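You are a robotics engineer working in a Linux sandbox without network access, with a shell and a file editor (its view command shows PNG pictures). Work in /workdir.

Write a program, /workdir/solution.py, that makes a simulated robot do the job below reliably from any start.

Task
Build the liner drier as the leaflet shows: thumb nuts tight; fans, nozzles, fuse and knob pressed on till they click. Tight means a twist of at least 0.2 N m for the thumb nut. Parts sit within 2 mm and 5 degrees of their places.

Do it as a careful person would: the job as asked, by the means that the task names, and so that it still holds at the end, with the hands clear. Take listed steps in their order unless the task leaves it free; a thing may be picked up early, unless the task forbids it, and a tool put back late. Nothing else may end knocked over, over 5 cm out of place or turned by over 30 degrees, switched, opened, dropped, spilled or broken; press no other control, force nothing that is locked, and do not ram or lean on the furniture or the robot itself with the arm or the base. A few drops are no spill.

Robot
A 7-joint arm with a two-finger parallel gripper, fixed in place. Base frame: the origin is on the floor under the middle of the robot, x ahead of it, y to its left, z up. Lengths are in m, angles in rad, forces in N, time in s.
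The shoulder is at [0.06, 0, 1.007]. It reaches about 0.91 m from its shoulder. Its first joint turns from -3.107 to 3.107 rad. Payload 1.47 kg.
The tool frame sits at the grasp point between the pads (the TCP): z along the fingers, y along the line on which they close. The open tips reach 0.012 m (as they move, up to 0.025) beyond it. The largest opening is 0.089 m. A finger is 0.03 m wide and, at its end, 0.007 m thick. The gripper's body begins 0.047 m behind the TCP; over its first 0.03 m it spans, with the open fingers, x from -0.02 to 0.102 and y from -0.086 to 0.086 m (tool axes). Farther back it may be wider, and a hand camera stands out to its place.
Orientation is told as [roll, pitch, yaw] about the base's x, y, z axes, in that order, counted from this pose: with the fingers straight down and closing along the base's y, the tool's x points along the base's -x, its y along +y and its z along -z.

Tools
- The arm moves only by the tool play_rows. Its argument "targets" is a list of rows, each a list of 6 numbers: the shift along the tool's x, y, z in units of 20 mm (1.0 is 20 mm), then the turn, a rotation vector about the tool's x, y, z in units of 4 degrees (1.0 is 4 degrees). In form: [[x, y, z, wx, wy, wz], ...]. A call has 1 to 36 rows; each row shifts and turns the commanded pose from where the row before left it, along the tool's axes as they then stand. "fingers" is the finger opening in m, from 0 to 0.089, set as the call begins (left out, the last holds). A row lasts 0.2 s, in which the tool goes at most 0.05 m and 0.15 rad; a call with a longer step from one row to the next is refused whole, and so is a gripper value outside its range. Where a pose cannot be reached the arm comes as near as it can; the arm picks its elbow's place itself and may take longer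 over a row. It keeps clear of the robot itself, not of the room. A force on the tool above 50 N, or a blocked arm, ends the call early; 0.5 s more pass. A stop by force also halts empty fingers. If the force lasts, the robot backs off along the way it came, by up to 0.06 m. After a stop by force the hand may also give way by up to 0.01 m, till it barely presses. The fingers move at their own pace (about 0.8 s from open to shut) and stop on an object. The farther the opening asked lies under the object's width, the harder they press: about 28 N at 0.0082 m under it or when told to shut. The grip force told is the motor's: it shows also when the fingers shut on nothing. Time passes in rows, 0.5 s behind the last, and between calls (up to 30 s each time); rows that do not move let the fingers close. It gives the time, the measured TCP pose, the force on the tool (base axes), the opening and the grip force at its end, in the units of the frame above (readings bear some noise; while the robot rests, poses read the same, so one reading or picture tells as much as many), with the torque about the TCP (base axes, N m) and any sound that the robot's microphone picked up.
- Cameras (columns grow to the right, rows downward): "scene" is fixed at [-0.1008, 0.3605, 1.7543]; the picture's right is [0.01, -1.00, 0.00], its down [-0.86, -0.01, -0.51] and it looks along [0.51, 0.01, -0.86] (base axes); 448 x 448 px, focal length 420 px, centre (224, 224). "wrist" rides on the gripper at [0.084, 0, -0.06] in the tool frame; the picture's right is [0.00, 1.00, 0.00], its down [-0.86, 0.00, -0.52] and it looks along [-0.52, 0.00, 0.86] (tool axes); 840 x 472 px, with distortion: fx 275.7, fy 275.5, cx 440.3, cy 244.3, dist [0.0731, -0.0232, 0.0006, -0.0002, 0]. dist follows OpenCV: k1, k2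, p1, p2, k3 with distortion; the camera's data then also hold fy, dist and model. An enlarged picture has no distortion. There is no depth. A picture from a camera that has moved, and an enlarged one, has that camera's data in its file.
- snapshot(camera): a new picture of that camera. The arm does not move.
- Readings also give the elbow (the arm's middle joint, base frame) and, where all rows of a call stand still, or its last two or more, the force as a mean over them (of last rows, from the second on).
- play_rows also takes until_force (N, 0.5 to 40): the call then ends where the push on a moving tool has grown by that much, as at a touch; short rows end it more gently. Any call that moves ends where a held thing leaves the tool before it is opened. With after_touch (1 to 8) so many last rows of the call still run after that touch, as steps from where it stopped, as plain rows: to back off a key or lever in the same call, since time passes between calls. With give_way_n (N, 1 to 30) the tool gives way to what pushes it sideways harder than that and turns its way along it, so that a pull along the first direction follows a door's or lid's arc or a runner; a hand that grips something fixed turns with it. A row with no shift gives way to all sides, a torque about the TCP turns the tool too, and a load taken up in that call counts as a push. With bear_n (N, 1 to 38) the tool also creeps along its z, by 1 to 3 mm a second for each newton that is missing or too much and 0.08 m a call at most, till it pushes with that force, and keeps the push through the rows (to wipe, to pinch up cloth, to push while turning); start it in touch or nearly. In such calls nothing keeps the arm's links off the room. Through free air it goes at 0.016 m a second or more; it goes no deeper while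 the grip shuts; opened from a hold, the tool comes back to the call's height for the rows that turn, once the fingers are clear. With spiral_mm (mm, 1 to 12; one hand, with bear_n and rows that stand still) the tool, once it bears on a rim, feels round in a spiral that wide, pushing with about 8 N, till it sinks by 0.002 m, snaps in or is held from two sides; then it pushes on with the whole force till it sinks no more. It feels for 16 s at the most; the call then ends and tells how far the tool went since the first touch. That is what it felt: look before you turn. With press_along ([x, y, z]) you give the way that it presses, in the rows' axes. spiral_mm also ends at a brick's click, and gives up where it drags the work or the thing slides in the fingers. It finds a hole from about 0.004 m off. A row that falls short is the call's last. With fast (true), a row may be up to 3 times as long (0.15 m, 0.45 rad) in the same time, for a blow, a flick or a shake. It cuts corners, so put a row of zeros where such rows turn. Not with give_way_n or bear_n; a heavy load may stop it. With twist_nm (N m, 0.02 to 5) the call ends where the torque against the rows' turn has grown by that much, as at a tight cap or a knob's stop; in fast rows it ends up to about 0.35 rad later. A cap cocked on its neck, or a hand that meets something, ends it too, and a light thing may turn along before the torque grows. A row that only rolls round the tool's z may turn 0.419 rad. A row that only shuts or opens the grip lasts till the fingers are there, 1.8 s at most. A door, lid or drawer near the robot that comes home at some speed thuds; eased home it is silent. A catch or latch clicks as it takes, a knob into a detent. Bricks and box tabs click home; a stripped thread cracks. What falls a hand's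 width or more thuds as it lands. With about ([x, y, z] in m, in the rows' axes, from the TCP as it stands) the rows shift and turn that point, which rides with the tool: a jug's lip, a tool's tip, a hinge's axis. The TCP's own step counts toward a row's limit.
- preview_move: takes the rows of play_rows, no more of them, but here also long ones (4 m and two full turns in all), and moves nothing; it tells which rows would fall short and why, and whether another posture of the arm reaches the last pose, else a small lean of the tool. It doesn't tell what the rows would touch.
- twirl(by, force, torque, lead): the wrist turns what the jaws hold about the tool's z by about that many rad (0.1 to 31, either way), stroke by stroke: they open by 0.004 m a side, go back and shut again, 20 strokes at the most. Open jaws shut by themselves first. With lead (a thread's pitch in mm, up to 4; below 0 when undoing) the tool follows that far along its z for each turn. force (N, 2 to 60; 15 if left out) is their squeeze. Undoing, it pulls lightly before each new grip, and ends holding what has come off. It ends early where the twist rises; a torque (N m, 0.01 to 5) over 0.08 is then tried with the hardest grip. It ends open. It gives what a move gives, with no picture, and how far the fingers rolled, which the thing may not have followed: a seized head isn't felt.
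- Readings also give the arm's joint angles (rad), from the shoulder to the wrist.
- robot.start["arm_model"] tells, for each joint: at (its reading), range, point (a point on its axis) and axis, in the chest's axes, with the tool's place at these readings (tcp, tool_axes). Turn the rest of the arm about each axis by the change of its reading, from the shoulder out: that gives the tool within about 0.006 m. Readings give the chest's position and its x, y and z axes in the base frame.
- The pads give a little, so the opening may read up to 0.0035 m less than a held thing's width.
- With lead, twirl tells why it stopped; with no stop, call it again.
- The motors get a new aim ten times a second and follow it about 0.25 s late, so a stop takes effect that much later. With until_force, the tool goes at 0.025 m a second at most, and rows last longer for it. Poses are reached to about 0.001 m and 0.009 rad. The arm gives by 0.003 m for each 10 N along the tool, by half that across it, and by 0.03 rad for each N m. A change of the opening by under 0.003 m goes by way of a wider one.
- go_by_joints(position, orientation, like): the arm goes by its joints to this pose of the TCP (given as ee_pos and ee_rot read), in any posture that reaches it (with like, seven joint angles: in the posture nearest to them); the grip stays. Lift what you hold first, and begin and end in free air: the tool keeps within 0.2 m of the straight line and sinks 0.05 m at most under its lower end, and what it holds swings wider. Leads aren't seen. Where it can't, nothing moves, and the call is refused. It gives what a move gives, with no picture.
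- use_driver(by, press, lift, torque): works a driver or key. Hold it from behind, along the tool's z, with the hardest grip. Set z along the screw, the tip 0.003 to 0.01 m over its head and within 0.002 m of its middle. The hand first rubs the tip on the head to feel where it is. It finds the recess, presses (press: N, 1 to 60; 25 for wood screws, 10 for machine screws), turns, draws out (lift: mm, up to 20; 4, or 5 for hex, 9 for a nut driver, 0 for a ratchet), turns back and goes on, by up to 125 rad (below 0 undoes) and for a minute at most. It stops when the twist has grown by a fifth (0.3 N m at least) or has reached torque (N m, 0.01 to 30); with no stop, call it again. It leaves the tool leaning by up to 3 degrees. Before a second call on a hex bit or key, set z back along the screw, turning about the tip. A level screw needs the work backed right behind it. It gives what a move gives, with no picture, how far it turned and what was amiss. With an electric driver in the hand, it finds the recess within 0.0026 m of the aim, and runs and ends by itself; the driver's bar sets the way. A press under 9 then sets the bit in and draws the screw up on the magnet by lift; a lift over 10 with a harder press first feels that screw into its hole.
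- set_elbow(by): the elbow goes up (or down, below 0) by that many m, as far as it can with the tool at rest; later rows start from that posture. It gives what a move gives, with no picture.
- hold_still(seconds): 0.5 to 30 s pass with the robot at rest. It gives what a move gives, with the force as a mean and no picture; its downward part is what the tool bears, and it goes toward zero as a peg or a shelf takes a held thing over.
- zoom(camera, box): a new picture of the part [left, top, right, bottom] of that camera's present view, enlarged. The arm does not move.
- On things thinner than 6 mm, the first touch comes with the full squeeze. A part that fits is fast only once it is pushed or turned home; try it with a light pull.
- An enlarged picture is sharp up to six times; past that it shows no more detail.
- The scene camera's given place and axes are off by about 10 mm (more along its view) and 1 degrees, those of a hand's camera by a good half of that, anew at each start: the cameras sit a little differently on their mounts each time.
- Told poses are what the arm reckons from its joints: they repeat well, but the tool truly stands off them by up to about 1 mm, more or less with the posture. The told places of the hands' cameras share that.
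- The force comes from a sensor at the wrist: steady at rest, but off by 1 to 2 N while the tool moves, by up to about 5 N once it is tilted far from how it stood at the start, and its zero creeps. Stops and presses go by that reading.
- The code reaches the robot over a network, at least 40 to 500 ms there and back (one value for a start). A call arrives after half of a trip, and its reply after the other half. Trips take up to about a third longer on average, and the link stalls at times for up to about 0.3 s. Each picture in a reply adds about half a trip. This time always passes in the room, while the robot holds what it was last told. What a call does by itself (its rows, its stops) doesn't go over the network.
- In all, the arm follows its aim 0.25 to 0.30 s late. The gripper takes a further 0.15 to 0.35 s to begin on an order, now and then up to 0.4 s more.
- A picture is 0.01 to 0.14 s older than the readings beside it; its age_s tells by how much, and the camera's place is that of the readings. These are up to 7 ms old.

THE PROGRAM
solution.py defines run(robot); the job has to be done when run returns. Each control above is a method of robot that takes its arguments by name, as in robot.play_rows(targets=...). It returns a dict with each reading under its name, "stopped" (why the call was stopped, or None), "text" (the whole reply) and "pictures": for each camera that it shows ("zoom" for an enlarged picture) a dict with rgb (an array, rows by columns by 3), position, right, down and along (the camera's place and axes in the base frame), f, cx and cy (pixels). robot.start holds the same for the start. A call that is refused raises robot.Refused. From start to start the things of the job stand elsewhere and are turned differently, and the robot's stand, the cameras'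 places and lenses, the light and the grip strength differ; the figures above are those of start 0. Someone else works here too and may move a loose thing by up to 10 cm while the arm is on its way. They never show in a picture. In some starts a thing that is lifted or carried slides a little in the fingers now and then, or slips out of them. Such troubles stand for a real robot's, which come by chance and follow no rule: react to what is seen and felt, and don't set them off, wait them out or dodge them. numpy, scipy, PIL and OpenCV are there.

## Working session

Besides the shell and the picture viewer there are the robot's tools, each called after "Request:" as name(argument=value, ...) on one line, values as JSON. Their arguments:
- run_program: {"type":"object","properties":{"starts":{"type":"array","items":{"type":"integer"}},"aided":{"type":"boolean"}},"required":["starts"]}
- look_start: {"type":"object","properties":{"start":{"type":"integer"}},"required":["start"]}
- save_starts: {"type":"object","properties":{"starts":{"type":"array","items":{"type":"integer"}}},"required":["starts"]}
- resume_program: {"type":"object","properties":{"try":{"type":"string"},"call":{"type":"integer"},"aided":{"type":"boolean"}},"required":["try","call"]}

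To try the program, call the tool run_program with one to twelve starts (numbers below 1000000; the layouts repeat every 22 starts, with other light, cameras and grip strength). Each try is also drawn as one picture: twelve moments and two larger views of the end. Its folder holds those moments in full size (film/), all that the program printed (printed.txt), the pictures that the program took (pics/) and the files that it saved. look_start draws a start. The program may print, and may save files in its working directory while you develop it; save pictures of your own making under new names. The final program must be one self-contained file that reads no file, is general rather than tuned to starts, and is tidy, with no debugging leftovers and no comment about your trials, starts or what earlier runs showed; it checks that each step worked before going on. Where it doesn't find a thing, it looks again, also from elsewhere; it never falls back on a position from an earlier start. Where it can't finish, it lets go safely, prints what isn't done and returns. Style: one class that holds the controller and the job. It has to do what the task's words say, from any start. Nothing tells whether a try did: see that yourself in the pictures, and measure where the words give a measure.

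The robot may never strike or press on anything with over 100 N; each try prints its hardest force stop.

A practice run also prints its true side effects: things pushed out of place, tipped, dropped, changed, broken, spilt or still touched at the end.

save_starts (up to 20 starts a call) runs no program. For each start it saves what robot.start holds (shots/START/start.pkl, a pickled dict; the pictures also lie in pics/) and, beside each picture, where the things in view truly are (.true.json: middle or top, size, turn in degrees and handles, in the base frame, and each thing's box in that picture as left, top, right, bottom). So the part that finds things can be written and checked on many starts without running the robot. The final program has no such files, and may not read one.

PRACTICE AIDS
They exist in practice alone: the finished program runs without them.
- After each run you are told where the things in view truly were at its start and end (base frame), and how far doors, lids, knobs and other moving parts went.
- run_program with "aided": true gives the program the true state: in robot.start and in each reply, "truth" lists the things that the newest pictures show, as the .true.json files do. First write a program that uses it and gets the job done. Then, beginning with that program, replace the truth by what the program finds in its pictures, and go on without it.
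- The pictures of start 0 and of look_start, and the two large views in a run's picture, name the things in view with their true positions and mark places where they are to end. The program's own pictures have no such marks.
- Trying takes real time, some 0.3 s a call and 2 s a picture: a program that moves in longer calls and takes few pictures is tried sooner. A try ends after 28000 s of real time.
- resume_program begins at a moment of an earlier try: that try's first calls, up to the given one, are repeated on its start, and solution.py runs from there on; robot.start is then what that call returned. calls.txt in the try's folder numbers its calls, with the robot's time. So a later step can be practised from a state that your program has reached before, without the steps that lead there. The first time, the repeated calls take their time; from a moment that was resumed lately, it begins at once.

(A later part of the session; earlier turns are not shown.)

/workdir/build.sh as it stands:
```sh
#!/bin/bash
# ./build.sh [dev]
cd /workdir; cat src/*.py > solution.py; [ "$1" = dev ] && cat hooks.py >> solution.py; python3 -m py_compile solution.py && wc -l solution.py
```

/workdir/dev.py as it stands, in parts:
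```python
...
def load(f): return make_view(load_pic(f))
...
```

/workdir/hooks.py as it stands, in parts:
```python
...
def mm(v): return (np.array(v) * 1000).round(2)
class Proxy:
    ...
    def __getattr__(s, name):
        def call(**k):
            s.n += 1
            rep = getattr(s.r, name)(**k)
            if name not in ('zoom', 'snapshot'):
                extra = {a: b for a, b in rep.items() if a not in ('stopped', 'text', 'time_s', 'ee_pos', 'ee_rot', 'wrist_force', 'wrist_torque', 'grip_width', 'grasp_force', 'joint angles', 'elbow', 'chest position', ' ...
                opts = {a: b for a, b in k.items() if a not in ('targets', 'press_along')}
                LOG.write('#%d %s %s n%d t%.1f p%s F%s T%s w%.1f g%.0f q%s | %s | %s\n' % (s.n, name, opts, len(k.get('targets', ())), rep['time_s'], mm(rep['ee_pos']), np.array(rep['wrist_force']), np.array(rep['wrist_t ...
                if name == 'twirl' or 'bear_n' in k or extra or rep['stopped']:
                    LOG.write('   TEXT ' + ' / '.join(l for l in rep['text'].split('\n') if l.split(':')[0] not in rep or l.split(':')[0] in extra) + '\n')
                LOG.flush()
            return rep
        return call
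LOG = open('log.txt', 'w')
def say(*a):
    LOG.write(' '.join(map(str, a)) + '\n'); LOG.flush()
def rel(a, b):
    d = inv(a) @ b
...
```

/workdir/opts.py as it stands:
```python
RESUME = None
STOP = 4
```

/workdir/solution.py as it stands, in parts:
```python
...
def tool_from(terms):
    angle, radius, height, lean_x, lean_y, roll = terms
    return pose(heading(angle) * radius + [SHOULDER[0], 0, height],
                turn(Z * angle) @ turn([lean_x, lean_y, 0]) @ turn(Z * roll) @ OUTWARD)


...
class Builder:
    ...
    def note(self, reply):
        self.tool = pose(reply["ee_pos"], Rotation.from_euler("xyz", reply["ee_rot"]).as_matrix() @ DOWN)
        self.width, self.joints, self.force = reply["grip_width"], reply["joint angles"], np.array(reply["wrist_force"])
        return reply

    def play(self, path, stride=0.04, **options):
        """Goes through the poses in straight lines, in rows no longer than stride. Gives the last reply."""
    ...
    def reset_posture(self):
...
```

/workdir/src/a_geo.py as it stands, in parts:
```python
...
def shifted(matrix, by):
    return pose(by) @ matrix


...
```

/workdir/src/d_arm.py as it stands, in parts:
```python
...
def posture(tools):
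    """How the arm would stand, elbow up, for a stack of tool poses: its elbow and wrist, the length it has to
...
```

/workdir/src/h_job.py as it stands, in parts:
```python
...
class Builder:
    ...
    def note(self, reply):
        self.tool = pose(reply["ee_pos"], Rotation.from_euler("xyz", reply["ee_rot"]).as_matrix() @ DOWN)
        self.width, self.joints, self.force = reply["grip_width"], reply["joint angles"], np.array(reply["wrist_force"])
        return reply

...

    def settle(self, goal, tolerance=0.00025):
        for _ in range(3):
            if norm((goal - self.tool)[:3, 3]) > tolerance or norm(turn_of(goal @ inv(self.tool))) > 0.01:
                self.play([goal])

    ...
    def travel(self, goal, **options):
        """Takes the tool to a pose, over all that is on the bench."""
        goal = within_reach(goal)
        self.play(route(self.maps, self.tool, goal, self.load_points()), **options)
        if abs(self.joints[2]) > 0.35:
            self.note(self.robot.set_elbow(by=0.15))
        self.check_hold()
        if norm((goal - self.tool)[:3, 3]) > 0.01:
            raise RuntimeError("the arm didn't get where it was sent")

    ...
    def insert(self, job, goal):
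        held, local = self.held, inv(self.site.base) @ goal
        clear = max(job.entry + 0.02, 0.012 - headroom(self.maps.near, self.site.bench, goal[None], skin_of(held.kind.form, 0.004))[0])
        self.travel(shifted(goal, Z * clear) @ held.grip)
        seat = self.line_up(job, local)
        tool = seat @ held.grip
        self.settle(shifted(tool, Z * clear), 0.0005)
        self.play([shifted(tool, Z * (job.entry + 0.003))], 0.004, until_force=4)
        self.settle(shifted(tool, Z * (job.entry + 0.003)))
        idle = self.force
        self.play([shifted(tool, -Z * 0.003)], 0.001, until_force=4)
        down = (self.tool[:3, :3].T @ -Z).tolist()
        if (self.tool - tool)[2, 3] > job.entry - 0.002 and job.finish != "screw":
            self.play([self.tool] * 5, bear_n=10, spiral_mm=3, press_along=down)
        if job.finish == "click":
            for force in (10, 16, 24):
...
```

```bash
cd /workdir/runs/012_start9 && grep -n "" log.txt | sed -n '14,200p' | cut -d: -f2- | cut -c1-260; ls
```

```text
#13 set_elbow {'by': 0.15} n0 t18.4 p[ 548.5  153.  1074.8] F[ 0.3 -0.1 -0.2] T[0.03 0.04 0.  ] w88.7 g0 q[ 0.74  0.13 -0.47  1.59  0.06  1.44 -2.23] | None | {'out of reach, approached as far as the arm can': 'row 1'}
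   TEXT out of reach, approached as far as the arm can: row 1
#15 play_rows {} n9 t21.1 p[ 626.9   49.5 1073.7] F[ 0.4 -0.1  0.1] T[0.01 0.06 0.  ] w88.7 g0 q[ 0.5   0.38 -0.55  1.3   0.19  1.52 -2.29] | None | {'mean force': [0.38, -0.17, 0.01], "joints allow a turn about the tool's z of": [5.76, -0.873]}
   TEXT mean force: [0.38, -0.17, 0.01] / joints allow a turn about the tool's z of: [5.76, -0.873]
#16 set_elbow {'by': 0.15} n0 t22.0 p[ 626.8   49.6 1073.7] F[ 0.4 -0.2  0. ] T[0.03 0.05 0.01] w88.7 g0 q[ 0.5   0.38 -0.55  1.3   0.19  1.52 -2.29] | None | {'out of reach, approached as far as the arm can': 'row 1'}
   TEXT out of reach, approached as far as the arm can: row 1
#18 play_rows {} n8 t24.4 p[ 682.9   -9.3 1065.6] F[ 0.2 -0.1  0. ] T[0.01 0.03 0.01] w88.7 g0 q[ 0.25  0.64 -0.5   0.92  0.29  1.64 -2.52] | None | {'mean force': [0.35, -0.2, 0.2], "joints allow a turn about the tool's z of": [5.76, -0.524]}
   TEXT mean force: [0.35, -0.2, 0.2] / joints allow a turn about the tool's z of: [5.76, -0.524]
#19 set_elbow {'by': 0.15} n0 t25.6 p[ 682.8   -9.3 1066.2] F[ 0.2 -0.4 -0.5] T[0.06 0.03 0.01] w88.7 g0 q[ 0.07  0.6  -0.16  0.93  0.09  1.62 -2.43] | None | {'out of reach, approached as far as the arm can': 'row 1'}
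   TEXT out of reach, approached as far as the arm can: row 1
#21 play_rows {} n33 t33.1 p[ 705.8  -97.8 1059.6] F[ 0.4 -0.1  0.1] T[0.02 0.06 0.  ] w88.7 g0 q[ 0.24  0.54 -0.6   1.18  0.33  1.31  0.43] | None | {'mean force': [0.23, -0.21, -0.11], "joints allow a turn about the tool's z of": [2.793, -3.665]}
   TEXT mean force: [0.23, -0.21, -0.11] / joints allow a turn about the tool's z of: [2.793, -3.665]
#22 set_elbow {'by': 0.15} n0 t34.3 p[ 705.9  -97.7 1059.8] F[ 0.4 -0.2 -0.2] T[0.03 0.04 0.01] w88.7 g0 q[ 0.12  0.51 -0.41  1.19  0.22  1.29  0.49] | None | {'out of reach, approached as far as the arm can': 'row 1'}
   TEXT out of reach, approached as far as the arm can: row 1
#24 play_rows {} n36 t43.0 p[356.9 379.4 951.9] F[0.3 0.3 0.2] T[-0.04  0.04  0.01] w88.7 g0 q[ 0.56  0.06  0.35  2.02 -0.03  1.07 -2.06] | None | {"joints allow a turn about the tool's z of": [5.061, -0.873]}
   TEXT joints allow a turn about the tool's z of: [5.061, -0.873]
#25 play_rows {} n2 t44.0 p[357.3 379.3 952. ] F[ 0.2  0.1 -0.2] T[-0.02  0.03  0.01] w88.7 g0 q[ 0.56  0.06  0.35  2.02 -0.02  1.07 -2.06] | None | {'mean force': [0.29, -0.16, -0.08], "joints allow a turn about the tool's z of": [5.061, -0.873]}
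   TEXT mean force: [0.29, -0.16, -0.08] / joints allow a turn about the tool's z of: [5.061, -0.873]
#27 play_rows {} n19 t48.9 p[323.1 350.  941.7] F[ 0.4 -0.3 -0.2] T[0.06 0.05 0.04] w88.7 g0 q[ 0.54 -0.34  0.41  2.58  0.24  0.48 -1.03] | None | {'mean force': [0.23, -0.46, -0.03], "joints allow a turn about the tool's z of": [4.189, -2.967]}
   TEXT mean force: [0.23, -0.46, -0.03] / joints allow a turn about the tool's z of: [4.189, -2.967]
#28 set_elbow {'by': 0.15} n0 t49.8 p[323.1 350.1 941.7] F[ 0.3 -0.5 -0.2] T[0.08 0.03 0.03] w88.7 g0 q[ 0.54 -0.34  0.41  2.58  0.24  0.48 -1.03] | None | {'out of reach, approached as far as the arm can': 'row 1'}
   TEXT out of reach, approached as far as the arm can: row 1
#30 play_rows {} n24 t55.6 p[379.7 376.4 952.9] F[ 0.3 -0.3  0. ] T[0.05 0.03 0.  ] w88.7 g0 q[ 0.3   0.11  0.59  1.97 -0.07  1.08  0.94] | None | {'mean force': [0.27, -0.24, 0.01], "joints allow a turn about the tool's z of": [2.094, -4.014]}
   TEXT mean force: [0.27, -0.24, 0.01] / joints allow a turn about the tool's z of: [2.094, -4.014]
#31 set_elbow {'by': 0.15} n0 t56.5 p[379.6 376.3 953. ] F[ 0.4 -0.2  0.1] T[0.03 0.05 0.  ] w88.7 g0 q[ 0.3   0.11  0.59  1.97 -0.07  1.08  0.94] | None | {'out of reach, approached as far as the arm can': 'row 1'}
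   TEXT out of reach, approached as far as the arm can: row 1
#33 play_rows {} n17 t60.9 p[350.4 341.8 949. ] F[-0.1 -0.1 -0.2] T[ 0.02 -0.01  0.  ] w88.7 g0 q[ 0.27 -0.22  0.58  2.35  0.17  0.78  1.95] | None | {'mean force': [0.08, -0.19, -0.05], "joints allow a turn about the tool's z of": [1.571, -5.061]}
   TEXT mean force: [0.08, -0.19, -0.05] / joints allow a turn about the tool's z of: [1.571, -5.061]
#34 set_elbow {'by': 0.15} n0 t61.8 p[350.5 341.9 949. ] F[ 0.  -0.1  0.1] T[ 0.02 -0.01  0.01] w88.7 g0 q[ 0.27 -0.22  0.58  2.35  0.17  0.78  1.95] | None | {'out of reach, approached as far as the arm can': 'row 1'}
   TEXT out of reach, approached as far as the arm can: row 1
cal [-2.13 -4.76 -0.79] [-0.1 -0.1  0.3] views 6 [0.73 0.78 0.76 0.65 0.73 0.78] base [364.08 378.31 785.58] [0.45 1.41]
parts [('duct', 0.58), ('duct', 0.69), ('heat', 0.66), ('heat', 0.68), ('nozz', 0.68), ('nozz', 0.63), ('filt', 0.55), ('clam', 0.64), ('fan', 0.59), ('fan', 0.59), ('thum', 0.74), ('thum', 0.66), ('knob', 0.67), ('fuse', 0.65), ('spar', 0.72), ('moto', 0.54),
=== step 0 motor call 35 cpu 14
plan cost 0.75 final True loose False open 37 grip [ 0.    0.   53.27] [0. 0. 0.] pick [ 0.29  0.52  0.8   0.   -0.    0.02] goal [ 1.09  0.5   0.82 -0.   -0.   -0.07]
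#36 play_rows {'fingers': 0.037} n20 t81.1 p[558.3 148.7 909.9] F[ 0.3  0.1 -0.6] T[0.   0.03 0.  ] w37.2 g0 q[-0.01  0.23  0.32  1.93 -0.09  0.99  0.04] | None | {'mean force': [0.37, -0.34, -0.41], "joints allow a turn about the tool's z of": [3.142, -3.665]
   TEXT mean force: [0.37, -0.34, -0.41] / joints allow a turn about the tool's z of: [3.142, -3.665]
locate 1.25 share 0.75 [-0.64 -0.35  0.  ] [-0.  -0.  -2.1] tilt 0.0
#38 play_rows {} n3 t82.8 p[557.8 149.7 851.2] F[ 0.1 -0.3 -0.3] T[0.04 0.01 0.  ] w37.2 g0 q[ 0.01  0.32  0.3   2.   -0.13  0.84  0.11] | None | {"joints allow a turn about the tool's z of": [3.142, -3.665]}
   TEXT joints allow a turn about the tool's z of: [3.142, -3.665]
locate 1.31 share 0.82 [-0.1  -0.14  0.02] [-0.   0.  -4.7] tilt 0.0
#40 play_rows {'until_force': 5} n10 t85.8 p[558.2 150.3 805.7] F[ 0.2 -0.4 -0.4] T[0.07 0.02 0.01] w37.2 g0 q[ 0.04  0.41  0.27  2.02 -0.15  0.73  0.21] | None | {"joints allow a turn about the tool's z of": [3.665, -3.84]}
   TEXT joints allow a turn about the tool's z of: [3.665, -3.84]
#41 play_rows {'until_force': 5} n5 t87.4 p[557.7 149.6 801.5] F[ 0.1 -0.4 -0.3] T[0.06 0.   0.01] w37.2 g0 q[ 0.04  0.41  0.27  2.03 -0.16  0.72  0.21] | None | {"joints allow a turn about the tool's z of": [3.665, -3.84]}
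   TEXT joints allow a turn about the tool's z of: [3.665, -3.84]
#42 play_rows {'fingers': 0} n1 t88.6 p[557.6 149.6 801.5] F[-0.1 -0.3 -0.3] T[0.03 0.   0.  ] w27.9 g28 q[ 0.04  0.41  0.27  2.03 -0.16  0.72  0.21] | None | {'mean force': [0.03, -0.36, -0.15], "joints allow a turn about the tool's z of": [3.665, -3.84]}
   TEXT mean force: [0.03, -0.36, -0.15] / joints allow a turn about the tool's z of: [3.665, -3.84]
#43 play_rows {} n4 t90.1 p[557.4 149.5 851.2] F[-0.1 -0.2 -0.8] T[ 0.03 -0.02  0.01] w27.9 g28 q[ 0.02  0.32  0.28  2.   -0.12  0.84  0.18] | None | {"joints allow a turn about the tool's z of": [2.967, -3.84]}
   TEXT joints allow a turn about the tool's z of: [2.967, -3.84]
grip share 0.71 shift(tool) [ 0.16 -0.21 -0.5 ] [ 0.1 -0.1  0. ] in tool [ 0.28  0.06 52.97]
#45 play_rows {} n16 t94.3 p[291.8 448.1 856.4] F[ 0.1  0.2 -1.1] T[-0.03  0.02  0.01] w27.9 g28 q[ 0.47  0.32  0.66  2.05 -0.27  0.85  0.27] | None | {"joints allow a turn about the tool's z of": [2.967, -3.84]}
   TEXT joints allow a turn about the tool's z of: [2.967, -3.84]
#46 set_elbow {'by': 0.15} n0 t95.7 p[292.3 448.4 856.8] F[ 0.1 -0.3 -1.2] T[0.05 0.02 0.01] w27.9 g28 q[ 0.97  0.26  0.13  2.06 -0.06  0.83  0.12] | None | {'out of reach, approached as far as the arm can': 'row 1'}
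   TEXT out of reach, approached as far as the arm can: row 1
grip share 0.73 shift(tool) [ 0.31  0.06 -0.12] [0.  0.4 0. ] in tool [ 0.6   0.12 52.85]
base share 0.76 [-0.05 -0.73 -0.12] [ 0.1  0.  -0. ]
seat [-0.63  0.2  -0.04] [ 0.  -0.1 -0. ] tool at seat [291.14 446.97 820.64]
#49 play_rows {} n1 t96.9 p[292.1 447.5 858.6] F[ 0.2 -0.3 -1.4] T[0.05 0.03 0.01] w27.9 g28 q[ 0.96  0.25  0.14  2.06 -0.04  0.84  0.11] | None | {"joints allow a turn about the tool's z of": [3.142, -3.316]}
   TEXT joints allow a turn about the tool's z of: [3.142, -3.316]
#50 play_rows {} n1 t97.7 p[290.3 446.2 858. ] F[ 0.  -0.4 -1.3] T[ 0.05 -0.01  0.01] w27.9 g28 q[ 0.96  0.25  0.14  2.06 -0.04  0.84  0.1 ] | None | {"joints allow a turn about the tool's z of": [3.142, -3.84]}
   TEXT joints allow a turn about the tool's z of: [3.142, -3.84]
#51 play_rows {} n1 t98.5 p[291.9 447.4 858.9] F[ 0.4 -0.3 -1.1] T[0.05 0.05 0.01] w27.9 g28 q[ 0.96  0.25  0.14  2.06 -0.04  0.84  0.11] | None | {"joints allow a turn about the tool's z of": [3.142, -3.316]}
   TEXT joints allow a turn about the tool's z of: [3.142, -3.316]
#52 play_rows {'until_force': 4} n5 t100.2 p[291.3 446.9 840.3] F[ 0.2  0.2 -1.2] T[-0.04  0.02  0.02] w27.9 g28 q[ 0.96  0.28  0.14  2.08 -0.05  0.79  0.11] | None | {"joints allow a turn about the tool's z of": [3.142, -3.316]}
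   TEXT joints allow a turn about the tool's z of: [3.142, -3.316]
#53 play_rows {} n1 t101.0 p[291.1 446.9 841.3] F[ 0.3 -0.2 -0.8] T[0.03 0.05 0.  ] w27.9 g28 q[ 0.97  0.28  0.14  2.08 -0.06  0.79  0.11] | None | {"joints allow a turn about the tool's z of": [3.142, -3.316]}
   TEXT joints allow a turn about the tool's z of: [3.142, -3.316]
#54 play_rows {} n1 t101.8 p[290.9 446.7 841.7] F[ 0.2 -0.3 -1. ] T[0.04 0.03 0.01] w27.9 g28 q[ 0.96  0.28  0.14  2.07 -0.05  0.8   0.11] | None | {"joints allow a turn about the tool's z of": [3.142, -3.316]}
   TEXT joints allow a turn about the tool's z of: [3.142, -3.316]
#55 play_rows {} n1 t102.6 p[291.3 447.9 841.3] F[ 0.2 -0.3 -1.1] T[0.05 0.03 0.01] w27.9 g28 q[ 0.96  0.28  0.14  2.07 -0.05  0.8   0.1 ] | None | {"joints allow a turn about the tool's z of": [3.142, -3.84]}
   TEXT joints allow a turn about the tool's z of: [3.142, -3.84]
#56 play_rows {'until_force': 4} n24 t104.7 p[291.4 447.6 837.4] F[-0.1 -0.9 -0.1] T[0.03 0.   0.01] w27.9 g28 q[ 0.96  0.29  0.14  2.07 -0.06  0.79  0.11] | stopped in row 7: the force on the tool changed by as much as was asked; the commanded pose now lies o
   TEXT joints allow a turn about the tool's z of: [3.142, -3.84] / stopped in row 7: the force on the tool changed by as much as was asked; the commanded pose now lies on the row's line, as far along as the tool got
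#57 play_rows {'bear_n': 10, 'spiral_mm': 3} n5 t107.5 p[290.9 447.  820.4] F[ 0.2 -0.3 -0.2] T[0.09 0.04 0.03] w27.9 g28 q[ 0.96  0.32  0.14  2.09 -0.06  0.74  0.11] | stopped in row 5: it sank and bears again, or is held from two sides; the commanded pose is
   TEXT mean force: [-0.49, -2.02, 3.7] / joints allow a turn about the tool's z of: [3.142, -3.84] / the tool went since the first touch: [-0.0006, -0.0005, -0.0168] / stopped in row 5: it sank and bears again, or is held from two sides; the commanded pose is
#58 play_rows {'fingers': 0.037} n1 t108.7 p[290.9 447.  820.4] F[ 0.1 -0.3 -0.5] T[0.05 0.01 0.01] w36.9 g0 q[ 0.96  0.32  0.14  2.09 -0.06  0.74  0.11] | None | {'mean force': [0.1, -0.34, -0.14], "joints allow a turn about the tool's z of": [3.142, -3.84]}
   TEXT mean force: [0.1, -0.34, -0.14] / joints allow a turn about the tool's z of: [3.142, -3.84]
#59 play_rows {} n4 t110.1 p[291.3 447.  870.4] F[ 0.2 -0.3 -0.3] T[0.05 0.01 0.02] w36.9 g0 q[ 0.95  0.23  0.15  2.05 -0.04  0.87  0.09] | None | {"joints allow a turn about the tool's z of": [2.967, -3.84]}
   TEXT joints allow a turn about the tool's z of: [2.967, -3.84]
base share 0.76 [-0.08 -0.89 -0.15] [ 0.  0. -0.]
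inspect share 0.75 on base [-100.47    0.24  -18.06] tilt 0.6
=== step 1 motor call 61 cpu 19
plan cost 0.75 final True loose False open 37 grip [ 0.    0.   53.27] [0. 0. 0.] pick [ 1.75  0.5   0.79  0.   -0.   -0.06] goal [ 0.69  0.49  0.82 -0.   -0.   -0.02]
#62 play_rows {'fingers': 0.037} n14 t115.8 p[-31.  491.9 902.9] F[ 0.3 -0.5 -0.2] T[0.07 0.05 0.01] w36.9 g0 q[ 1.28  0.19  0.5   2.02 -0.12  0.95  0.15] | None | {'mean force': [0.12, -0.5, -0.32], "joints allow a turn about the tool's z of": [2.967, -3.84]}
   TEXT mean force: [0.12, -0.5, -0.32] / joints allow a turn about the tool's z of: [2.967, -3.84]
#63 set_elbow {'by': 0.15} n0 t116.7 p[-31.  492.  902.9] F[ 0.3 -0.2 -0.3] T[0.02 0.04 0.01] w36.9 g0 q[ 1.28  0.19  0.5   2.02 -0.12  0.95  0.15] | None | {'out of reach, approached as far as the arm can': 'row 1'}
   TEXT out of reach, approached as far as the arm can: row 1
locate 2.4 share 0.70 [ 1.07 -1.19  0.  ] [ 0.   0.  -3.3] tilt 0.0
#65 play_rows {} n3 t118.5 p[-31.1 490.4 842.7] F[ 0.  -0.3 -0.4] T[ 0.03 -0.01  0.02] w36.9 g0 q[ 1.3   0.29  0.48  2.09 -0.19  0.8   0.25] | None | {"joints allow a turn about the tool's z of": [2.967, -3.84]}
   TEXT joints allow a turn about the tool's z of: [2.967, -3.84]
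locate 2.78 share 0.76 [ 0.07  0.08 -0.01] [ -0.  -0. -11.] tilt 0.0
#67 play_rows {'until_force': 5} n10 t121.5 p[-31.3 490.8 798.3] F[ 0.2 -0.2 -0.2] T[0.03 0.02 0.02] w36.9 g0 q[ 1.38  0.38  0.38  2.11 -0.21  0.69  0.46] | None | {"joints allow a turn about the tool's z of": [2.793, -4.014]}
   TEXT joints allow a turn about the tool's z of: [2.793, -4.014]
#68 play_rows {'until_force': 5} n6 t123.3 p[-30.5 490.1 793.4] F[ 0.4 -0.3 -0.1] T[0.05 0.05 0.01] w36.9 g0 q[ 1.39  0.38  0.38  2.13 -0.22  0.67  0.47] | None | {"joints allow a turn about the tool's z of": [2.793, -4.014]}
   TEXT joints allow a turn about the tool's z of: [2.793, -4.014]
#69 play_rows {'fingers': 0} n1 t124.7 p[-30.5 490.1 793.5] F[ 0.5 -0.2  0.1] T[0.01 0.04 0.02] w27.9 g28 q[ 1.39  0.38  0.38  2.13 -0.22  0.67  0.47] | None | {'mean force': [0.34, -0.27, 0.03], "joints allow a turn about the tool's z of": [2.793, -4.014]}
   TEXT mean force: [0.34, -0.27, 0.03] / joints allow a turn about the tool's z of: [2.793, -4.014]
#70 play_rows {} n4 t126.2 p[-30.7 490.4 843.2] F[ 0.2 -0.1 -1.1] T[0.01 0.03 0.02] w27.9 g28 q[ 1.36  0.28  0.41  2.1  -0.16  0.79  0.42] | None | {"joints allow a turn about the tool's z of": [2.793, -4.014]}
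   TEXT joints allow a turn about the tool's z of: [2.793, -4.014]
grip share 0.70 shift(tool) [ 0.26  0.38 -0.15] [0.2 0.1 0. ] in tool [ 0.18 -0.11 53.34]
#72 play_rows {} n20 t128.3 p[ 49.1 495.9 888.5] F[ 3.3 -0.1 -0.8] T[-0.01  0.29  0.04] w0.0 g23 q[ 1.23  0.18  0.38  2.07 -0.1   0.9   0.34] | stopped in row 7: the held thing left the tool; the commanded pose is now the measured one | {"joints allow a turn a
   TEXT joints allow a turn about the tool's z of: [2.793, -3.491] / stopped in row 7: the held thing left the tool; the commanded pose is now the measured one
#73 set_elbow {'by': 0.15} n0 t129.2 p[ 45.1 496.1 888.2] F[ 0.3 -0.3 -0.1] T[0.04 0.04 0.02] w0.0 g22 q[ 1.23  0.19  0.39  2.07 -0.09  0.9   0.33] | None | {'out of reach, approached as far as the arm can': 'row 1'}
   TEXT out of reach, approached as far as the arm can: row 1
calls.txt
film
film.png
log.txt
o0037_loc.jpg
o0039_loc.jpg
o0044_grip.jpg
o0048_base.jpg
o0048_grip.jpg
o0061_base.jpg
o0061_insp.jpg
o0064_loc.jpg
o0066_loc.jpg
o0071_grip.jpg
pics
printed.txt
solution.py
state00.pkl
state01.pkl
```

```bash
cd /workdir && cat src/*.py > solution.py && cat >> solution.py <<'E'

def run(robot):
    import pickle
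    b=Builder(robot); b.reset_posture(); rng=np.random.default_rng(0); out=[]
    base=tool_from([0.9,0.5,0.95,0,0,0.2]); b.play([base])
    def rows(d,n,**k):
        r=np.r_[b.tool[:3,:3].T@d/0.02/n,0,0,0].tolist(); p=b.tool[:3,3].copy()
        b.note(robot.play_rows(targets=[r]*n,**k)); return b.tool[:3,3]-p
    for n in (1,4,10):
        for i in range(16):
            d=np.r_[rng.normal(size=2)*0.0007,0]
            out.append((n,d,rows(d,n)))
    for i in range(6):
        for d in (np.array([0,0,0.01]),np.array([0,0,-0.005]),np.array([0,0,-0.005])): out.append((0,d,rows(d,5)))
    pickle.dump(out,open('o.pkl','wb'))
E
```

```text
(no output)
```

Request:
run_program(starts=[9], aided=true)

```text
start 9: the program ran to its end; ended at 111 s after 68 calls; force stops 0; side effects: none; picture: runs/013_start9/film.png
truly, at the start (base frame, m): liner drier base middle [0.364, 0.378, 0.775], turned -44.0 degrees; fan motor middle [-0.03, 0.491, 0.765], turned 10.0 degrees; air duct middle [0.251, 0.623, 0.781], turned -15.0 degrees; heater barrel middle [0.007, 0.584, 0.766], turned -57.0 degrees; fan motor middle [0.558, 0.149, 0.773], turned -74.0 degrees; air duct middle [0.581, 0.247, 0.781], turned 40.0 degrees; heater barrel middle [0.494, 0.45, 0.758], turned -163.0 degrees; clamp bar middle [0.324, 0.144, 0.744], turned -64.0 degrees; air filter middle [0.073, 0.525, 0.754], turned -41.0 degrees; fan middle [0.269, 0.295, 0.748], turned 156.0 degrees; nozzle middle [0.144, 0.717, 0.782], turned -19.0 degrees; thumb nut middle [0.014, 0.432, 0.746], turned -90.0 degrees; fan middle [0.14, 0.329, 0.748], turned 56.0 degrees; nozzle middle [0.515, 0.023, 0.782], turned 7.0 degrees; thumb nut middle [0.57, 0.069, 0.754], turned 39.0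 degrees; timer knob middle [0.653, 0.091, 0.756], turned 123.0 degrees
truly, at the end (base frame, m): liner drier base middle [0.364, 0.378, 0.775], turned -44.0 degrees; fan motor middle [-0.03, 0.491, 0.765], turned 10.0 degrees; air duct middle [0.251, 0.623, 0.781], turned -15.0 degrees; heater barrel middle [0.007, 0.584, 0.766], turned -57.0 degrees; fan motor middle [0.558, 0.149, 0.773], turned -74.0 degrees; air duct middle [0.581, 0.247, 0.781], turned 40.0 degrees; heater barrel middle [0.494, 0.45, 0.758], turned -163.0 degrees; clamp bar middle [0.324, 0.144, 0.744], turned -64.0 degrees; air filter middle [0.073, 0.525, 0.754], turned -41.0 degrees; fan middle [0.269, 0.295, 0.748], turned 156.0 degrees; nozzle middle [0.144, 0.717, 0.782], turned -19.0 degrees; thumb nut middle [0.014, 0.432, 0.746], turned -90.0 degrees; fan middle [0.14, 0.329, 0.748], turned 56.0 degrees; nozzle middle [0.515, 0.023, 0.782], turned 7.0 degrees; thumb nut middle [0.57, 0.069, 0.754], turned 39.0 degrees; timer knob middle [0.653, 0.091, 0.756], turned 123.0 degrees
```

```bash
cd /workdir && python3 - <<'E'
import pickle,glob,numpy as np
np.set_printoptions(precision=2,suppress=True,linewidth=200)
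o=pickle.load(open(sorted(glob.glob('runs/*/o.pkl'))[-1],'rb'))
u=np.array([np.cos(.9),np.sin(.9),0]); R=np.array([u,[-u[1],u[0],0],[0,0,1]])
e=np.zeros(3); L={}
for n,d,a in o:
    e=e+R@(a-d)*1000; L.setdefault(n,[]).append(np.r_[R@d*1000,e])
for n,v in L.items():
    v=np.array(v); print(n); 
    for i,k in ((0,'cmd r'),(3,'off r'),(1,'cmd t'),(4,'off t'),(5,'off z')): print(' ',k,v[:,i])
E
```

```text
1
  cmd r [-0.02  0.34 -0.03  1.09 -1.   -0.25 -1.13 -0.94 -0.41  0.75  0.69 -0.1   0.44 -0.83 -0.08 -0.55]
  off r [-0.37  0.6   0.35  0.16  0.58  0.3   0.53  0.16  0.65 -0.1   0.01  0.09 -0.43  0.4   0.55  0.52]
  cmd t [-0.13 -0.31  0.45 -0.3  -0.16  0.36  1.18  0.36  0.16  0.23  0.67  0.52 -0.45  0.01  0.35  0.46]
  off t [ 0.46  0.4   1.12  0.61  0.05  0.68  0.96  0.32  0.22 -0.01  0.73  0.07  0.46  0.45  0.17  0.77]
  off z [ 0.  -0.2 -0.1 -0.3 -0.1  0.1  0.2  0.1  0.   0.   0.1  0.1  0.1  0.1  0.1  0.1]
4
  cmd r [ 0.23  0.29 -0.36  1.16  0.28  1.01 -0.06  1.71  1.51 -0.51  0.36 -0.34  0.57 -0.88 -0.83  0.48]
  off r [ 0.35  0.75  0.79  0.28 -0.02 -0.25 -0.19 -0.51 -0.72 -0.48  0.02 -0.29  0.03 -0.51 -0.48 -0.43]
  cmd t [ 0.32  0.04  0.3   0.22  1.35 -0.4  -0.28  0.05 -0.42 -0.72  0.29  0.88  0.07  0.36 -0.27 -1.17]
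  off t [ 0.37  0.75  1.34  1.26 -0.23  0.79  1.07  0.72  0.63  0.24 -0.    0.26  0.52  0.82  0.33  0.51]
  off z [ 0.   0.2  0.2  0.3  0.4  0.2  0.1  0.1  0.2  0.   0.1  0.   0.1 -0.1  0.  -0.2]
10
  cmd r [ 0.    1.41 -0.93  0.4   0.1   0.07  0.22  1.12 -0.27 -0.76 -0.21  0.96  0.6   0.74 -0.59  0.67]
  off r [-0.44 -0.14 -0.11 -0.51 -0.06 -0.2  -0.8  -1.29 -0.89 -0.53 -0.89 -0.53 -0.67 -0.65 -0.35 -1.03]
  cmd t [-0.29 -0.29 -1.31  0.27 -0.82 -1.57  0.77  0.84 -0.38 -0.27  0.97  0.24  1.15  0.84 -0.08  0.31]
  off t [ 0.8  -0.1   0.74  0.47  0.45 -0.46 -0.12 -0.47 -0.1   0.99  1.22  0.11  0.48 -0.02  1.23  0.92]
  off z [-0.2  0.1  0.   0.  -0.1 -0.1 -0.2 -0.1 -0.1 -0.2 -0.2 -0.1 -0.1 -0.1 -0.3 -0.3]
0
  cmd r [0. 0. 0. 0. 0. 0. 0. 0. 0. 0. 0. 0. 0. 0. 0. 0. 0. 0.]
  off r [-1.14 -0.76 -0.73 -0.55  0.2  -0.23 -0.56 -0.28 -0.52 -0.56 -0.34 -0.39 -0.69 -0.28 -0.53 -1.03 -0.26 -0.94]
  cmd t [0. 0. 0. 0. 0. 0. 0. 0. 0. 0. 0. 0. 0. 0. 0. 0. 0. 0.]
  off t [0.58 0.75 0.39 0.79 0.49 0.4  0.65 0.62 0.43 0.65 0.7  0.92 0.81 0.62 0.93 0.92 0.76 0.48]
  off z [ 0.1  0.3  0.2  0.4 -0.1  0.5  0.  -0.5  0.1 -0.2  0.6 -0.3 -0.3 -0.1 -0.2  0.1 -0.2  0.2]
```

```bash
cd /workdir && python3 - <<'E'
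s=open('hooks.py').read()
a=s.index("                extra = {"); b=s.index("            return rep")
s=s[:a]+'''                extra = {a: b for a, b in rep.items() if a not in ('stopped', 'text', 'time_s', 'ee_pos', 'ee_rot', 'wrist_force', 'wrist_torque', 'grip_width', 'grasp_force', 'joint angles', 'elbow', 'chest position', 'chest axes', 'pictures', 'truth', 'mean force', "joints allow a turn about the tool's z of")}
                opts = ' '.join('%s=%.3g' % (a, b) for a, b in k.items() if np.isscalar(b))
                loose = [l for l in rep['text'].split('\\n') if l.split(':')[0] not in rep and not l.startswith('stopped') and l.strip()]
                key = name == 'twirl' or 'bear_n' in k or (extra and name != 'set_elbow') or rep['stopped'] or loose
                line = '#%d %s %s n%d p%s F%s w%.1f' % (s.n, name[:5], opts, len(k.get('targets', ())), mm(rep['ee_pos']).round(1), np.array(rep['wrist_force']), rep['grip_width'] * 1000)
                if key: line += ' mF%s |%s|%s|%s' % (rep.get('mean force', ''), (rep['stopped'] or '').split('; the comm')[0].replace('stopped in ', '').replace('the force on the tool changed by as much as was asked', 'touch'), extra or '', loose or '')
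                if key: say(line)
                FULL.write(line + ' t%.1f T%s q%s\\n' % (rep['time_s'], np.array(rep['wrist_torque']), np.array(rep['joint angles']))); FULL.flush()
'''+s[b:]
s=s.replace("LOG = open('log.txt', 'w')","LOG, FULL = open('log.txt', 'w'), open('full.txt', 'w')")
s=s.replace("    LOG.write(' '.join(map(str, a)) + '\\n'); LOG.flush()","    import re\n    t = re.sub(r'\\[ +', '[', re.sub(r' +', ' ', ' '.join(map(str, a))))\n    LOG.write(t + '\\n'); LOG.flush(); FULL.write('   ' + t + '\\n')")
open('hooks.py','w').write(s)
s=open('src/h_job.py').read()
s=s.replace("        if abs(self.joints[2]) > 0.35:\n","        if posture(self.tool[None]).elbow[0, 2] > self.elbow[2] + 0.012:\n")
s=s.replace('self.width, self.joints, self.force = reply["grip_width"], reply["joint angles"], np.array(reply["wrist_force"])','self.width, self.elbow, self.force = reply["grip_width"], reply["elbow"], np.array(reply["wrist_force"])')
s=s.replace("tolerance=0.00025","tolerance=0.0004").replace("        self.settle(shifted(tool, Z * clear), 0.0005)\n","        self.play([shifted(tool, Z * clear)])\n")
s=s.replace("job.entry + 0.003","job.entry + 0.002")
open('src/h_job.py','w').write(s)
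E
echo "RESUME=None;STOP=8" > opts.py; ./build.sh dev
```

```text
1438 solution.py
```

Request:
run_program(starts=[31])

```text
start 31: the program ran to its end; ended at 659 s after 271 calls; force stops 0; side effects: none; picture: runs/014_start31/film.png
truly, at the start (base frame, m): liner drier base middle [0.364, 0.378, 0.775], turned -44.0 degrees; fan motor middle [-0.03, 0.491, 0.765], turned 10.0 degrees; air duct middle [0.251, 0.623, 0.781], turned -15.0 degrees; heater barrel middle [0.007, 0.584, 0.766], turned -57.0 degrees; fan motor middle [0.558, 0.149, 0.773], turned -74.0 degrees; air duct middle [0.581, 0.247, 0.781], turned 40.0 degrees; heater barrel middle [0.494, 0.45, 0.758], turned -163.0 degrees; clamp bar middle [0.324, 0.144, 0.744], turned -64.0 degrees; air filter middle [0.073, 0.525, 0.754], turned -41.0 degrees; fan middle [0.269, 0.295, 0.748], turned 156.0 degrees; nozzle middle [0.144, 0.717, 0.782], turned -19.0 degrees; thumb nut middle [0.014, 0.432, 0.746], turned -90.0 degrees; fan middle [0.14, 0.329, 0.748], turned 56.0 degrees; nozzle middle [0.515, 0.023, 0.782], turned 7.0 degrees; thumb nut middle [0.57, 0.069, 0.754], turned 39.0 degrees; timer knob middle [0.653, 0.091, 0.756], turned 123.0 degrees
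truly, at the end (base frame, m): liner drier base middle [0.364, 0.378, 0.775], turned -44.0 degrees; air duct middle [0.435, 0.309, 0.818], turned -44.0 degrees; heater barrel middle [0.007, 0.584, 0.766], turned -57.0 degrees; air duct middle [0.292, 0.446, 0.818], turned 87.0 degrees; heater barrel middle [0.494, 0.45, 0.758], turned -163.0 degrees; clamp bar middle [0.365, 0.378, 0.793], turned 136.0 degrees; air filter middle [0.073, 0.525, 0.754], turned -41.0 degrees; nozzle middle [0.144, 0.717, 0.782], turned -19.0 degrees; thumb nut middle [0.014, 0.432, 0.746], turned -90.0 degrees; fan middle [0.436, 0.309, 0.813], turned 21.0 degrees; nozzle middle [0.515, 0.023, 0.782], turned 7.0 degrees; thumb nut middle [0.345, 0.396, 0.804], turned 6.0 degrees; timer knob middle [0.653, 0.091, 0.756], turned 123.0 degrees; fuse carrier middle [0.133, 0.452, 0.763], turned -135.0 degrees; green parts board middle [0.152, 0.587, 0.749], turned -41.0 degrees; scrap tray middle [0.605, 0.548, 0.755], turned -45.0 degrees
```

```bash
cd /workdir && cut -c1-330 $(ls -d runs/* | tail -1)/log.txt | grep -v "^locate"
```

```text
cal [2.72 -5.07 8.54] [0.5 -0. 1.1] views 6 [0.62 0.69 0.63 0.55 0.62 0.64] base [363.99 376.82 785.41] [2.84 -1.06]
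parts [('duct', 0.63), ('duct', 0.67), ('heat', 0.58), ('heat', 0.56), ('nozz', 0.61), ('filt', 0.6), ('clam', 0.56), ('fan', 0.58), ('thum', 0.59), ('thum', 0.61), ('knob', 0.64), ('fuse', 0.56), ('nozz', 0.49), ('fan', 0.5), ('spar', 0.47), ('moto', 0.49), ('moto', 0.46)]
=== step 0 motor call 27 cpu 18
plan cost 0.75 final True loose False open 37 grip [0. 0. 53.27] [0. 0. 0.] pick [1.75 0.5 0.79 0. -0. -0.04] goal [1.09 0.5 0.82 -0. 0. 0.06]
grip share 0.68 shift(tool) [0.12 -0.14 -0.76] [0.2 0.1 -0. ] in tool [0.43 -0.66 53.21]
grip share 0.66 shift(tool) [-0.13 0.64 -0.12] [-0.1 0.2 0. ] in tool [0.3 -0.02 53.08]
base share 0.63 [0.16 -0.37 -0.08] [0.2 0.1 0. ]
seat [-0.36 0. 0.15] [0.1 -0.2 0. ] tool at seat [291.27 445.66 820.65]
#44 play_ until_force=4 n23 p[291.3 446.1 821.1] F[-0.2 -0.1 0.6] w28.1 mF |row 23: touch|{'stopped in row 23': "the force on the tool changed by as much as was asked; the commanded pose now lies on the row's line, as far along as the tool got"}|
base share 0.62 [0.3 -0.22 -0.06] [0.2 0.1 0. ]
inspect share 0.66 on base [-100.32 0.77 -17.69] tilt 0.5
=== step 1 motor call 48 cpu 22
plan cost 0.75 final True loose False open 37 grip [0. 0. 53.27] [0. 0. 0.] pick [0.29 0.52 0.8 -0. 0. 0.07] goal [0.69 0.49 0.82 -0. 0. -0.06]
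grip share 0.65 shift(tool) [0.15 0.2 -0.43] [0. -0.4 0. ] in tool [-1.01 -0.06 53.41]
grip share 0.66 shift(tool) [-0.19 0.47 -0.16] [-0.1 0.6 0. ] in tool [-1.21 0.42 53.25]
base share 0.62 [-0.15 -0.3 0.03] [0.2 0.2 0. ]
seat [-0.19 0.2 -0.25] [0.2 -0.2 0. ] tool at seat [436.34 308.72 821. ]
#66 play_ until_force=4 n24 p[436.3 308.9 837.9] F[-0.2 -0.7 -0.2] w28.1 mF |row 6: touch|{'stopped in row 6': "the force on the tool changed by as much as was asked; the commanded pose now lies on the row's line, as far along as the tool got"}|
#67 play_ bear_n=10 spiral_mm=3 n5 p[434.8 306.9 821.4] F[-0.2 -1. 1.5] w28.1 mF[-0.67, -1.86, 5.62] |row 5: it sank and bears again, or is held from two sides|{'the tool went since the first touch': [-0.0014, -0.0023, 0.0006], 'stopped in row 5': 'it sank and bears again, or is held from two sides; the commanded pose is now the
base share 0.63 [-0.09 -0.54 0.05] [0.1 0.2 -0. ]
inspect share 0.69 on base [100.13 0.4 -17.65] tilt 0.6
=== step 2 fan call 72 cpu 26
plan cost 0.24 final True loose False open 51 grip [0. 0. 25.17] [0. 0. 0.] pick [0.95 0.36 0.77 -0. 0. -0.01] goal [1.09 0.5 0.83 -0. 0. 0.06]
grip share 0.50 shift(tool) [-0.78 0.65 0.1 ] [-0.8 -0.6 -0. ] in tool [-0.95 0.44 25.99]
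grip share 0.46 shift(tool) [-0.41 -0.39 -0.36] [0.2 1. -0. ] in tool [-1.36 0.05 25.63]
base share 0.64 [0.31 -0.68 -0.23] [0.1 0.1 0. ]
seat [-0.19 0.05 -0.03] [0.1 -0.1 0. ] tool at seat [292.42 447.32 832.21]
#90 play_ until_force=4 n16 p[292.1 446.6 830.8] F[-0.4 0. 0.5] w42.0 mF |row 16: touch|{'heard': 'snap', 'stopped in row 16': "the force on the tool changed by as much as was asked; the commanded pose now lies on the row's line, as far along as the tool got"}|
#91 play_ bear_n=10 n8 p[292.1 447. 830.8] F[-2.5 -4.8 11.1] w42.0 mF[-2.27, -4.24, 9.81] |||
#92 play_ bear_n=16 n8 p[292.4 447.3 829.4] F[-2.8 -5.1 15.3] w42.0 mF[-3.02, -5.91, 14.8] |||
#93 play_ bear_n=24 n8 p[293.8 450. 816.5] F[-1.7 -4.4 20.4] w41.6 mF[-1.82, -3.51, 16.63] |||
base share 0.60 [0.32 -0.59 -0.26] [0.1 0.1 -0. ]
inspect share 0.61 on base [-99.86 -0.41 20.32] tilt 0.1
=== step 3 fan call 99 cpu 27
plan cost 0.26 final True loose False open 51 grip [0. 0. 25.17] [0. 0. 0.] pick [1.33 0.34 0.77 0. 0. 0.02] goal [0.69 0.49 0.83 -0. 0. -0.06]
grip share 0.52 shift(tool) [-0.86 -0. 0.17] [-0.3 0.2 0. ] in tool [0.02 0.16 25.65]
grip share 0.42 shift(tool) [-0.05 0.09 -0.11] [0.1 -0.1 0. ] in tool [-0.02 0.24 25.54]
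base share 0.60 [-0.03 -0.51 -0.16] [0.2 0.1 0. ]
seat [-0.38 -0.15 -0.41] [0.2 -0.2 0. ] tool at seat [435.77 307.48 832.32]
#118 play_ until_force=4 n16 p[436.1 307.7 841.3] F[-0.7 -0.4 0.5] w41.3 mF |row 8: touch|{'stopped in row 8': "the force on the tool changed by as much as was asked; the commanded pose now lies on the row's line, as far along as the tool got"}|
#119 play_ bear_n=10 spiral_mm=3 n5 p[436.9 308.3 830.5] F[0. 0. 1.] w40.8 mF[-1.78, -0.77, 5.52] |row 5: it sank and bears again, or is held from two sides|{'the tool went since the first touch': [0.0002, 0.0, -0.0107], 'heard': 'snap', 'stopped in row 5': 'it sank and bears again, or is held from two sides; the commanded pose 
#120 play_ bear_n=10 n8 p[436.9 308.5 830.4] F[-3.7 -3. 10.6] w40.8 mF[-3.25, -2.73, 9.6] |||
#121 play_ bear_n=16 n8 p[436.9 308.6 830.4] F[-6. -5.2 16.4] w40.8 mF[-5.65, -4.76, 15.43] |||
#122 play_ bear_n=24 n8 p[437.9 309.8 827. ] F[-6.6 -5.5 22.7] w40.4 mF[-6.89, -5.61, 21.41] |||
base share 0.54 [-0.24 -0.23 0.01] [0.2 0.1 0. ]
inspect share 0.63 on base [99.95 -0.32 20.14] tilt 0.5
=== step 4 duct call 128 cpu 29
plan cost 0.01 final True loose False open 63 grip [0. 0. 68.47] [0. 0. 0.] pick [1.27 0.65 0.82 -0. -0. 0.01] goal [1.09 0.5 0.85 -0. 0. 0.06]
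plan cost 0.01 final True loose False open 63 grip [0. 0. 68.47] [0. 0. 0.] pick [0.44 0.58 0.82 0. -0. 0.02] goal [1.09 0.5 0.85 -0. 0. 0.06]
plan cost 0.01 final True loose False open 63 grip [0. 0. 68.47] [0. 0. 0.] pick [0.44 0.58 0.82 -0. -0. 0.06] goal [1.09 0.5 0.85 -0. 0. 0.06]
plan cost 0.01 final True loose False open 63 grip [0. 0. 68.47] [0. 0. 0.] pick [0.44 0.58 0.82 -0. -0. -0. ] goal [1.09 0.5 0.85 -0. 0. 0.06]
grip share 0.49 shift(tool) [-0.02 0.46 -0.27] [-0. 0.2 -0. ] in tool [-0.53 0.4 69.6 ]
grip share 0.47 shift(tool) [-0.11 -0.38 -0.22] [-0.1 -0.1 0. ] in tool [-0.65 0.02 69.38]
base share 0.61 [0.17 -0.48 -0.24] [0.1 0.1 0. ]
seat [-0.52 0. -0.01] [0.1 -0.1 0. ] tool at seat [291.69 445.71 854.5 ]
#152 play_ until_force=4 n13 p[291.7 445.8 854.8] F[-0.7 -0.6 0.7] w54.0 mF |row 13: touch|{'stopped in row 13': "the force on the tool changed by as much as was asked; the commanded pose now lies on the row's line, as far along as the tool got"}|
base share 0.61 [0.02 0.15 0.08] [0.2 0.2 -0.1]
inspect share 0.59 on base [-99.64 -0.13 -0.76] tilt 0.9
=== step 5 duct call 156 cpu 35
plan cost 0.01 final True loose False open 63 grip [0. 0. 68.47] [0. 0. 0.] pick [1.27 0.65 0.82 -0. -0. 0.07] goal [0.69 0.49 0.85 -0. 0. -0.06]
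grip share 0.47 shift(tool) [-0.13 0.21 -0.64] [-0.1 0.2 0. ] in tool [-0.73 -0.4 68.56]
grip share 0.22 shift(tool) [0.66 0.4 1.63] [0.6 -1.1 0. ] in tool [-0.07 -0. 70.19]
base share 0.52 [-0.12 -0.38 -0.04] [0.2 0.1 0. ]
seat [-0.4 0.05 -0.28] [0.2 -0.1 0. ] tool at seat [434.24 307.71 855.58]
#171 play_ until_force=4 n13 p[434.2 307.3 861.4] F[-0.4 -0.4 0.8] w52.8 mF |row 7: touch|{'stopped in row 7': "the force on the tool changed by as much as was asked; the commanded pose now lies on the row's line, as far along as the tool got"}|
#172 play_ bear_n=10 spiral_mm=3 n5 p[434.5 308. 860.6] F[1.4 -1.5 8.1] w52.8 mF[-1.28, -0.51, 7.76] ||{'the tool went since the first touch': [-0.0007, 0.0001, -0.0004]}|
base share 0.56 [0.09 -0.27 0.06] [0.1 0.1 -0. ]
inspect share 0.63 on base [99.46 -0.2 -0.61] tilt 0.9
=== step 6 clamp bar call 178 cpu 36
plan cost 2.93 final True loose False open 31 grip [-38.46 0. 29.62] [0. -15. 0.] pick [0.62 0.3 0.77 -0.26 0.04 -1.74] goal [0.81 0.48 0.82 0.26 -0. 1.56]
grip share 0.70 shift(tool) [-0.04 -0.83 -0.7 ] [-0.2 -0. 0.3] in tool [29.78 0.25 38.02]
grip share 0.74 shift(tool) [-0.89 -0.65 -0.39] [-0.2 0. -0.1] in tool [28.89 -0.4 37.62]
base share 0.64 [0.21 -0.2 -0.42] [-0. 0.2 0.1]
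seat [-0.22 0.2 -0.42] [0. -0.2 0.1] tool at seat [392.01 351.2 816.91]
#196 play_ until_force=4 n28 p[392.7 350.9 818.9] F[-0.8 -0.2 0.7] w22.0 mF |row 25: touch|{'stopped in row 25': "the force on the tool changed by as much as was asked; the commanded pose now lies on the row's line, as far along as the tool got"}|
base share 0.60 [0.07 -0.05 -0.34] [-0.1 0.2 0.1]
inspect share 0.78 on base [0.43 0.26 5.31] tilt 0.3
=== step 7 thumb nut call 200 cpu 38
plan cost 0.15 final True loose False open 35 grip [0. 0. 26.35] [0. 0. 0.] pick [0.13 0.51 0.77 0. 0. -0.06] goal [0.95 0.49 0.82 -0. 0. 0.73]
grip share 0.41 shift(tool) [-0.39 0.51 -0.02] [0.4 2.3 -0. ] in tool [-0.05 0.26 26.79]
#211 play_ until_force=4 n6 p[204.1 582.5 780.7] F[-0.2 -0.3 0.9] w26.0 mF |row 6: touch|{'stopped in row 6': "the force on the tool changed by as much as was asked; the commanded pose now lies on the row's line, as far along as the tool got"}|
#212 play_ until_force=3 n7 p[204.1 582.6 780.8] F[-0.3 -0.5 0.8] w26.0 mF |row 3: touch|{'stopped in row 3': "the force on the tool changed by as much as was asked; the commanded pose now lies on the row's line, as far along as the tool got"}|
plan cost 0.15 final True loose False open 35 grip [0. 0. 26.35] [0. 0. 0.] pick [1.33 0.6 0.77 0. 0. 0.03] goal [0.95 0.49 0.82 -0. 0. 0.73]
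grip share 0.39 shift(tool) [0. -0.37 -0.36] [-0.1 3. 0. ] in tool [0.58 0.37 27.04]
#226 play_ until_force=3 n6 p[203.2 582.2 776. ] F[-0.1 -0.5 0.9] w26.8 mF |row 6: touch|{'stopped in row 6': "the force on the tool changed by as much as was asked; the commanded pose now lies on the row's line, as far along as the tool got"}|
plan cost 0.15 final True loose False open 35 grip [0. 0. 26.35] [0. 0. 0.] pick [1.33 0.6 0.77 0. 0. -0.04] goal [0.95 0.49 0.82 -0. 0. 0.73]
plan cost 0.15 final True loose False open 35 grip [0. 0. 26.35] [0. 0. 0.] pick [1.33 0.6 0.77 -0. -0. 0.04] goal [0.95 0.49 0.82 -0. 0. 0.73]
grip share 0.43 shift(tool) [-1.01 -0.43 -0.03] [-0.3 2.3 0. ] in tool [-1.33 0.27 27.07]
#244 play_ until_force=3 n6 p[204.3 584.6 775.5] F[-0.1 -0.5 0.2] w26.4 mF |row 6: touch|{'stopped in row 6': "the force on the tool changed by as much as was asked; the commanded pose now lies on the row's line, as far along as the tool got"}|
plan cost 0.15 final True loose False open 35 grip [0. 0. 26.35] [0. 0. 0.] pick [1.33 0.6 0.77 0. 0. 0.07] goal [0.95 0.49 0.82 -0. 0. 0.73]
grip share 0.44 shift(tool) [-0.78 -0.03 0.01] [-0.2 2. 0. ] in tool [-0.78 -0.35 26.31]
grip share 0.46 shift(tool) [0.06 0.92 0.85] [0.4 0.7 -0. ] in tool [-0.71 0.58 27.16]
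base share 0.67 [-0.26 -0.35 0.15] [0.2 0.1 -0. ]
seat [-0.44 -0.06 0.21] [0.2 -0.1 -0. ] tool at seat [346.58 395.59 824.49]
#264 play_ until_force=4 n21 p[346.4 395.5 830.3] F[-0.9 -1.2 0.4] w26.4 mF |row 12: touch|{'stopped in row 12': "the force on the tool changed by as much as was asked; the commanded pose now lies on the row's line, as far along as the tool got"}|
#265 twirl by=6.3 force=15 torque=0.3 lead=1 n0 p[346. 395.5 829.3] F[-0.2 -0.4 -0.1] w39.2 mF[-0.37, -0.37, -0.05] ||{'fingers rolled': 6.301, 'strokes': 4}|
#266 twirl by=30 force=15 torque=0.3 lead=1 n0 p[346.2 395.3 827.3] F[-0.2 -0.3 -0.2] w39.6 mF[-0.2, -0.37, 0.04] ||{'fingers rolled': 18.151, 'strokes': 7}|
#267 twirl by=30 force=15 torque=0.3 lead=1 n0 p[346.4 395.8 826.4] F[-0.3 -0.3 0.1] w39.6 mF[-0.24, -0.28, 0.0] |the twist at the wrist rose to the torque asked for|{'fingers rolled': 13.456, 'strokes': 7}|
base share 0.66 [-0.05 -0.26 0.23] [0.2 0.1 -0. ]
inspect share 0.58 on base [-26.45 -0.47 11.69] tilt 2.5
end cpu 46
```

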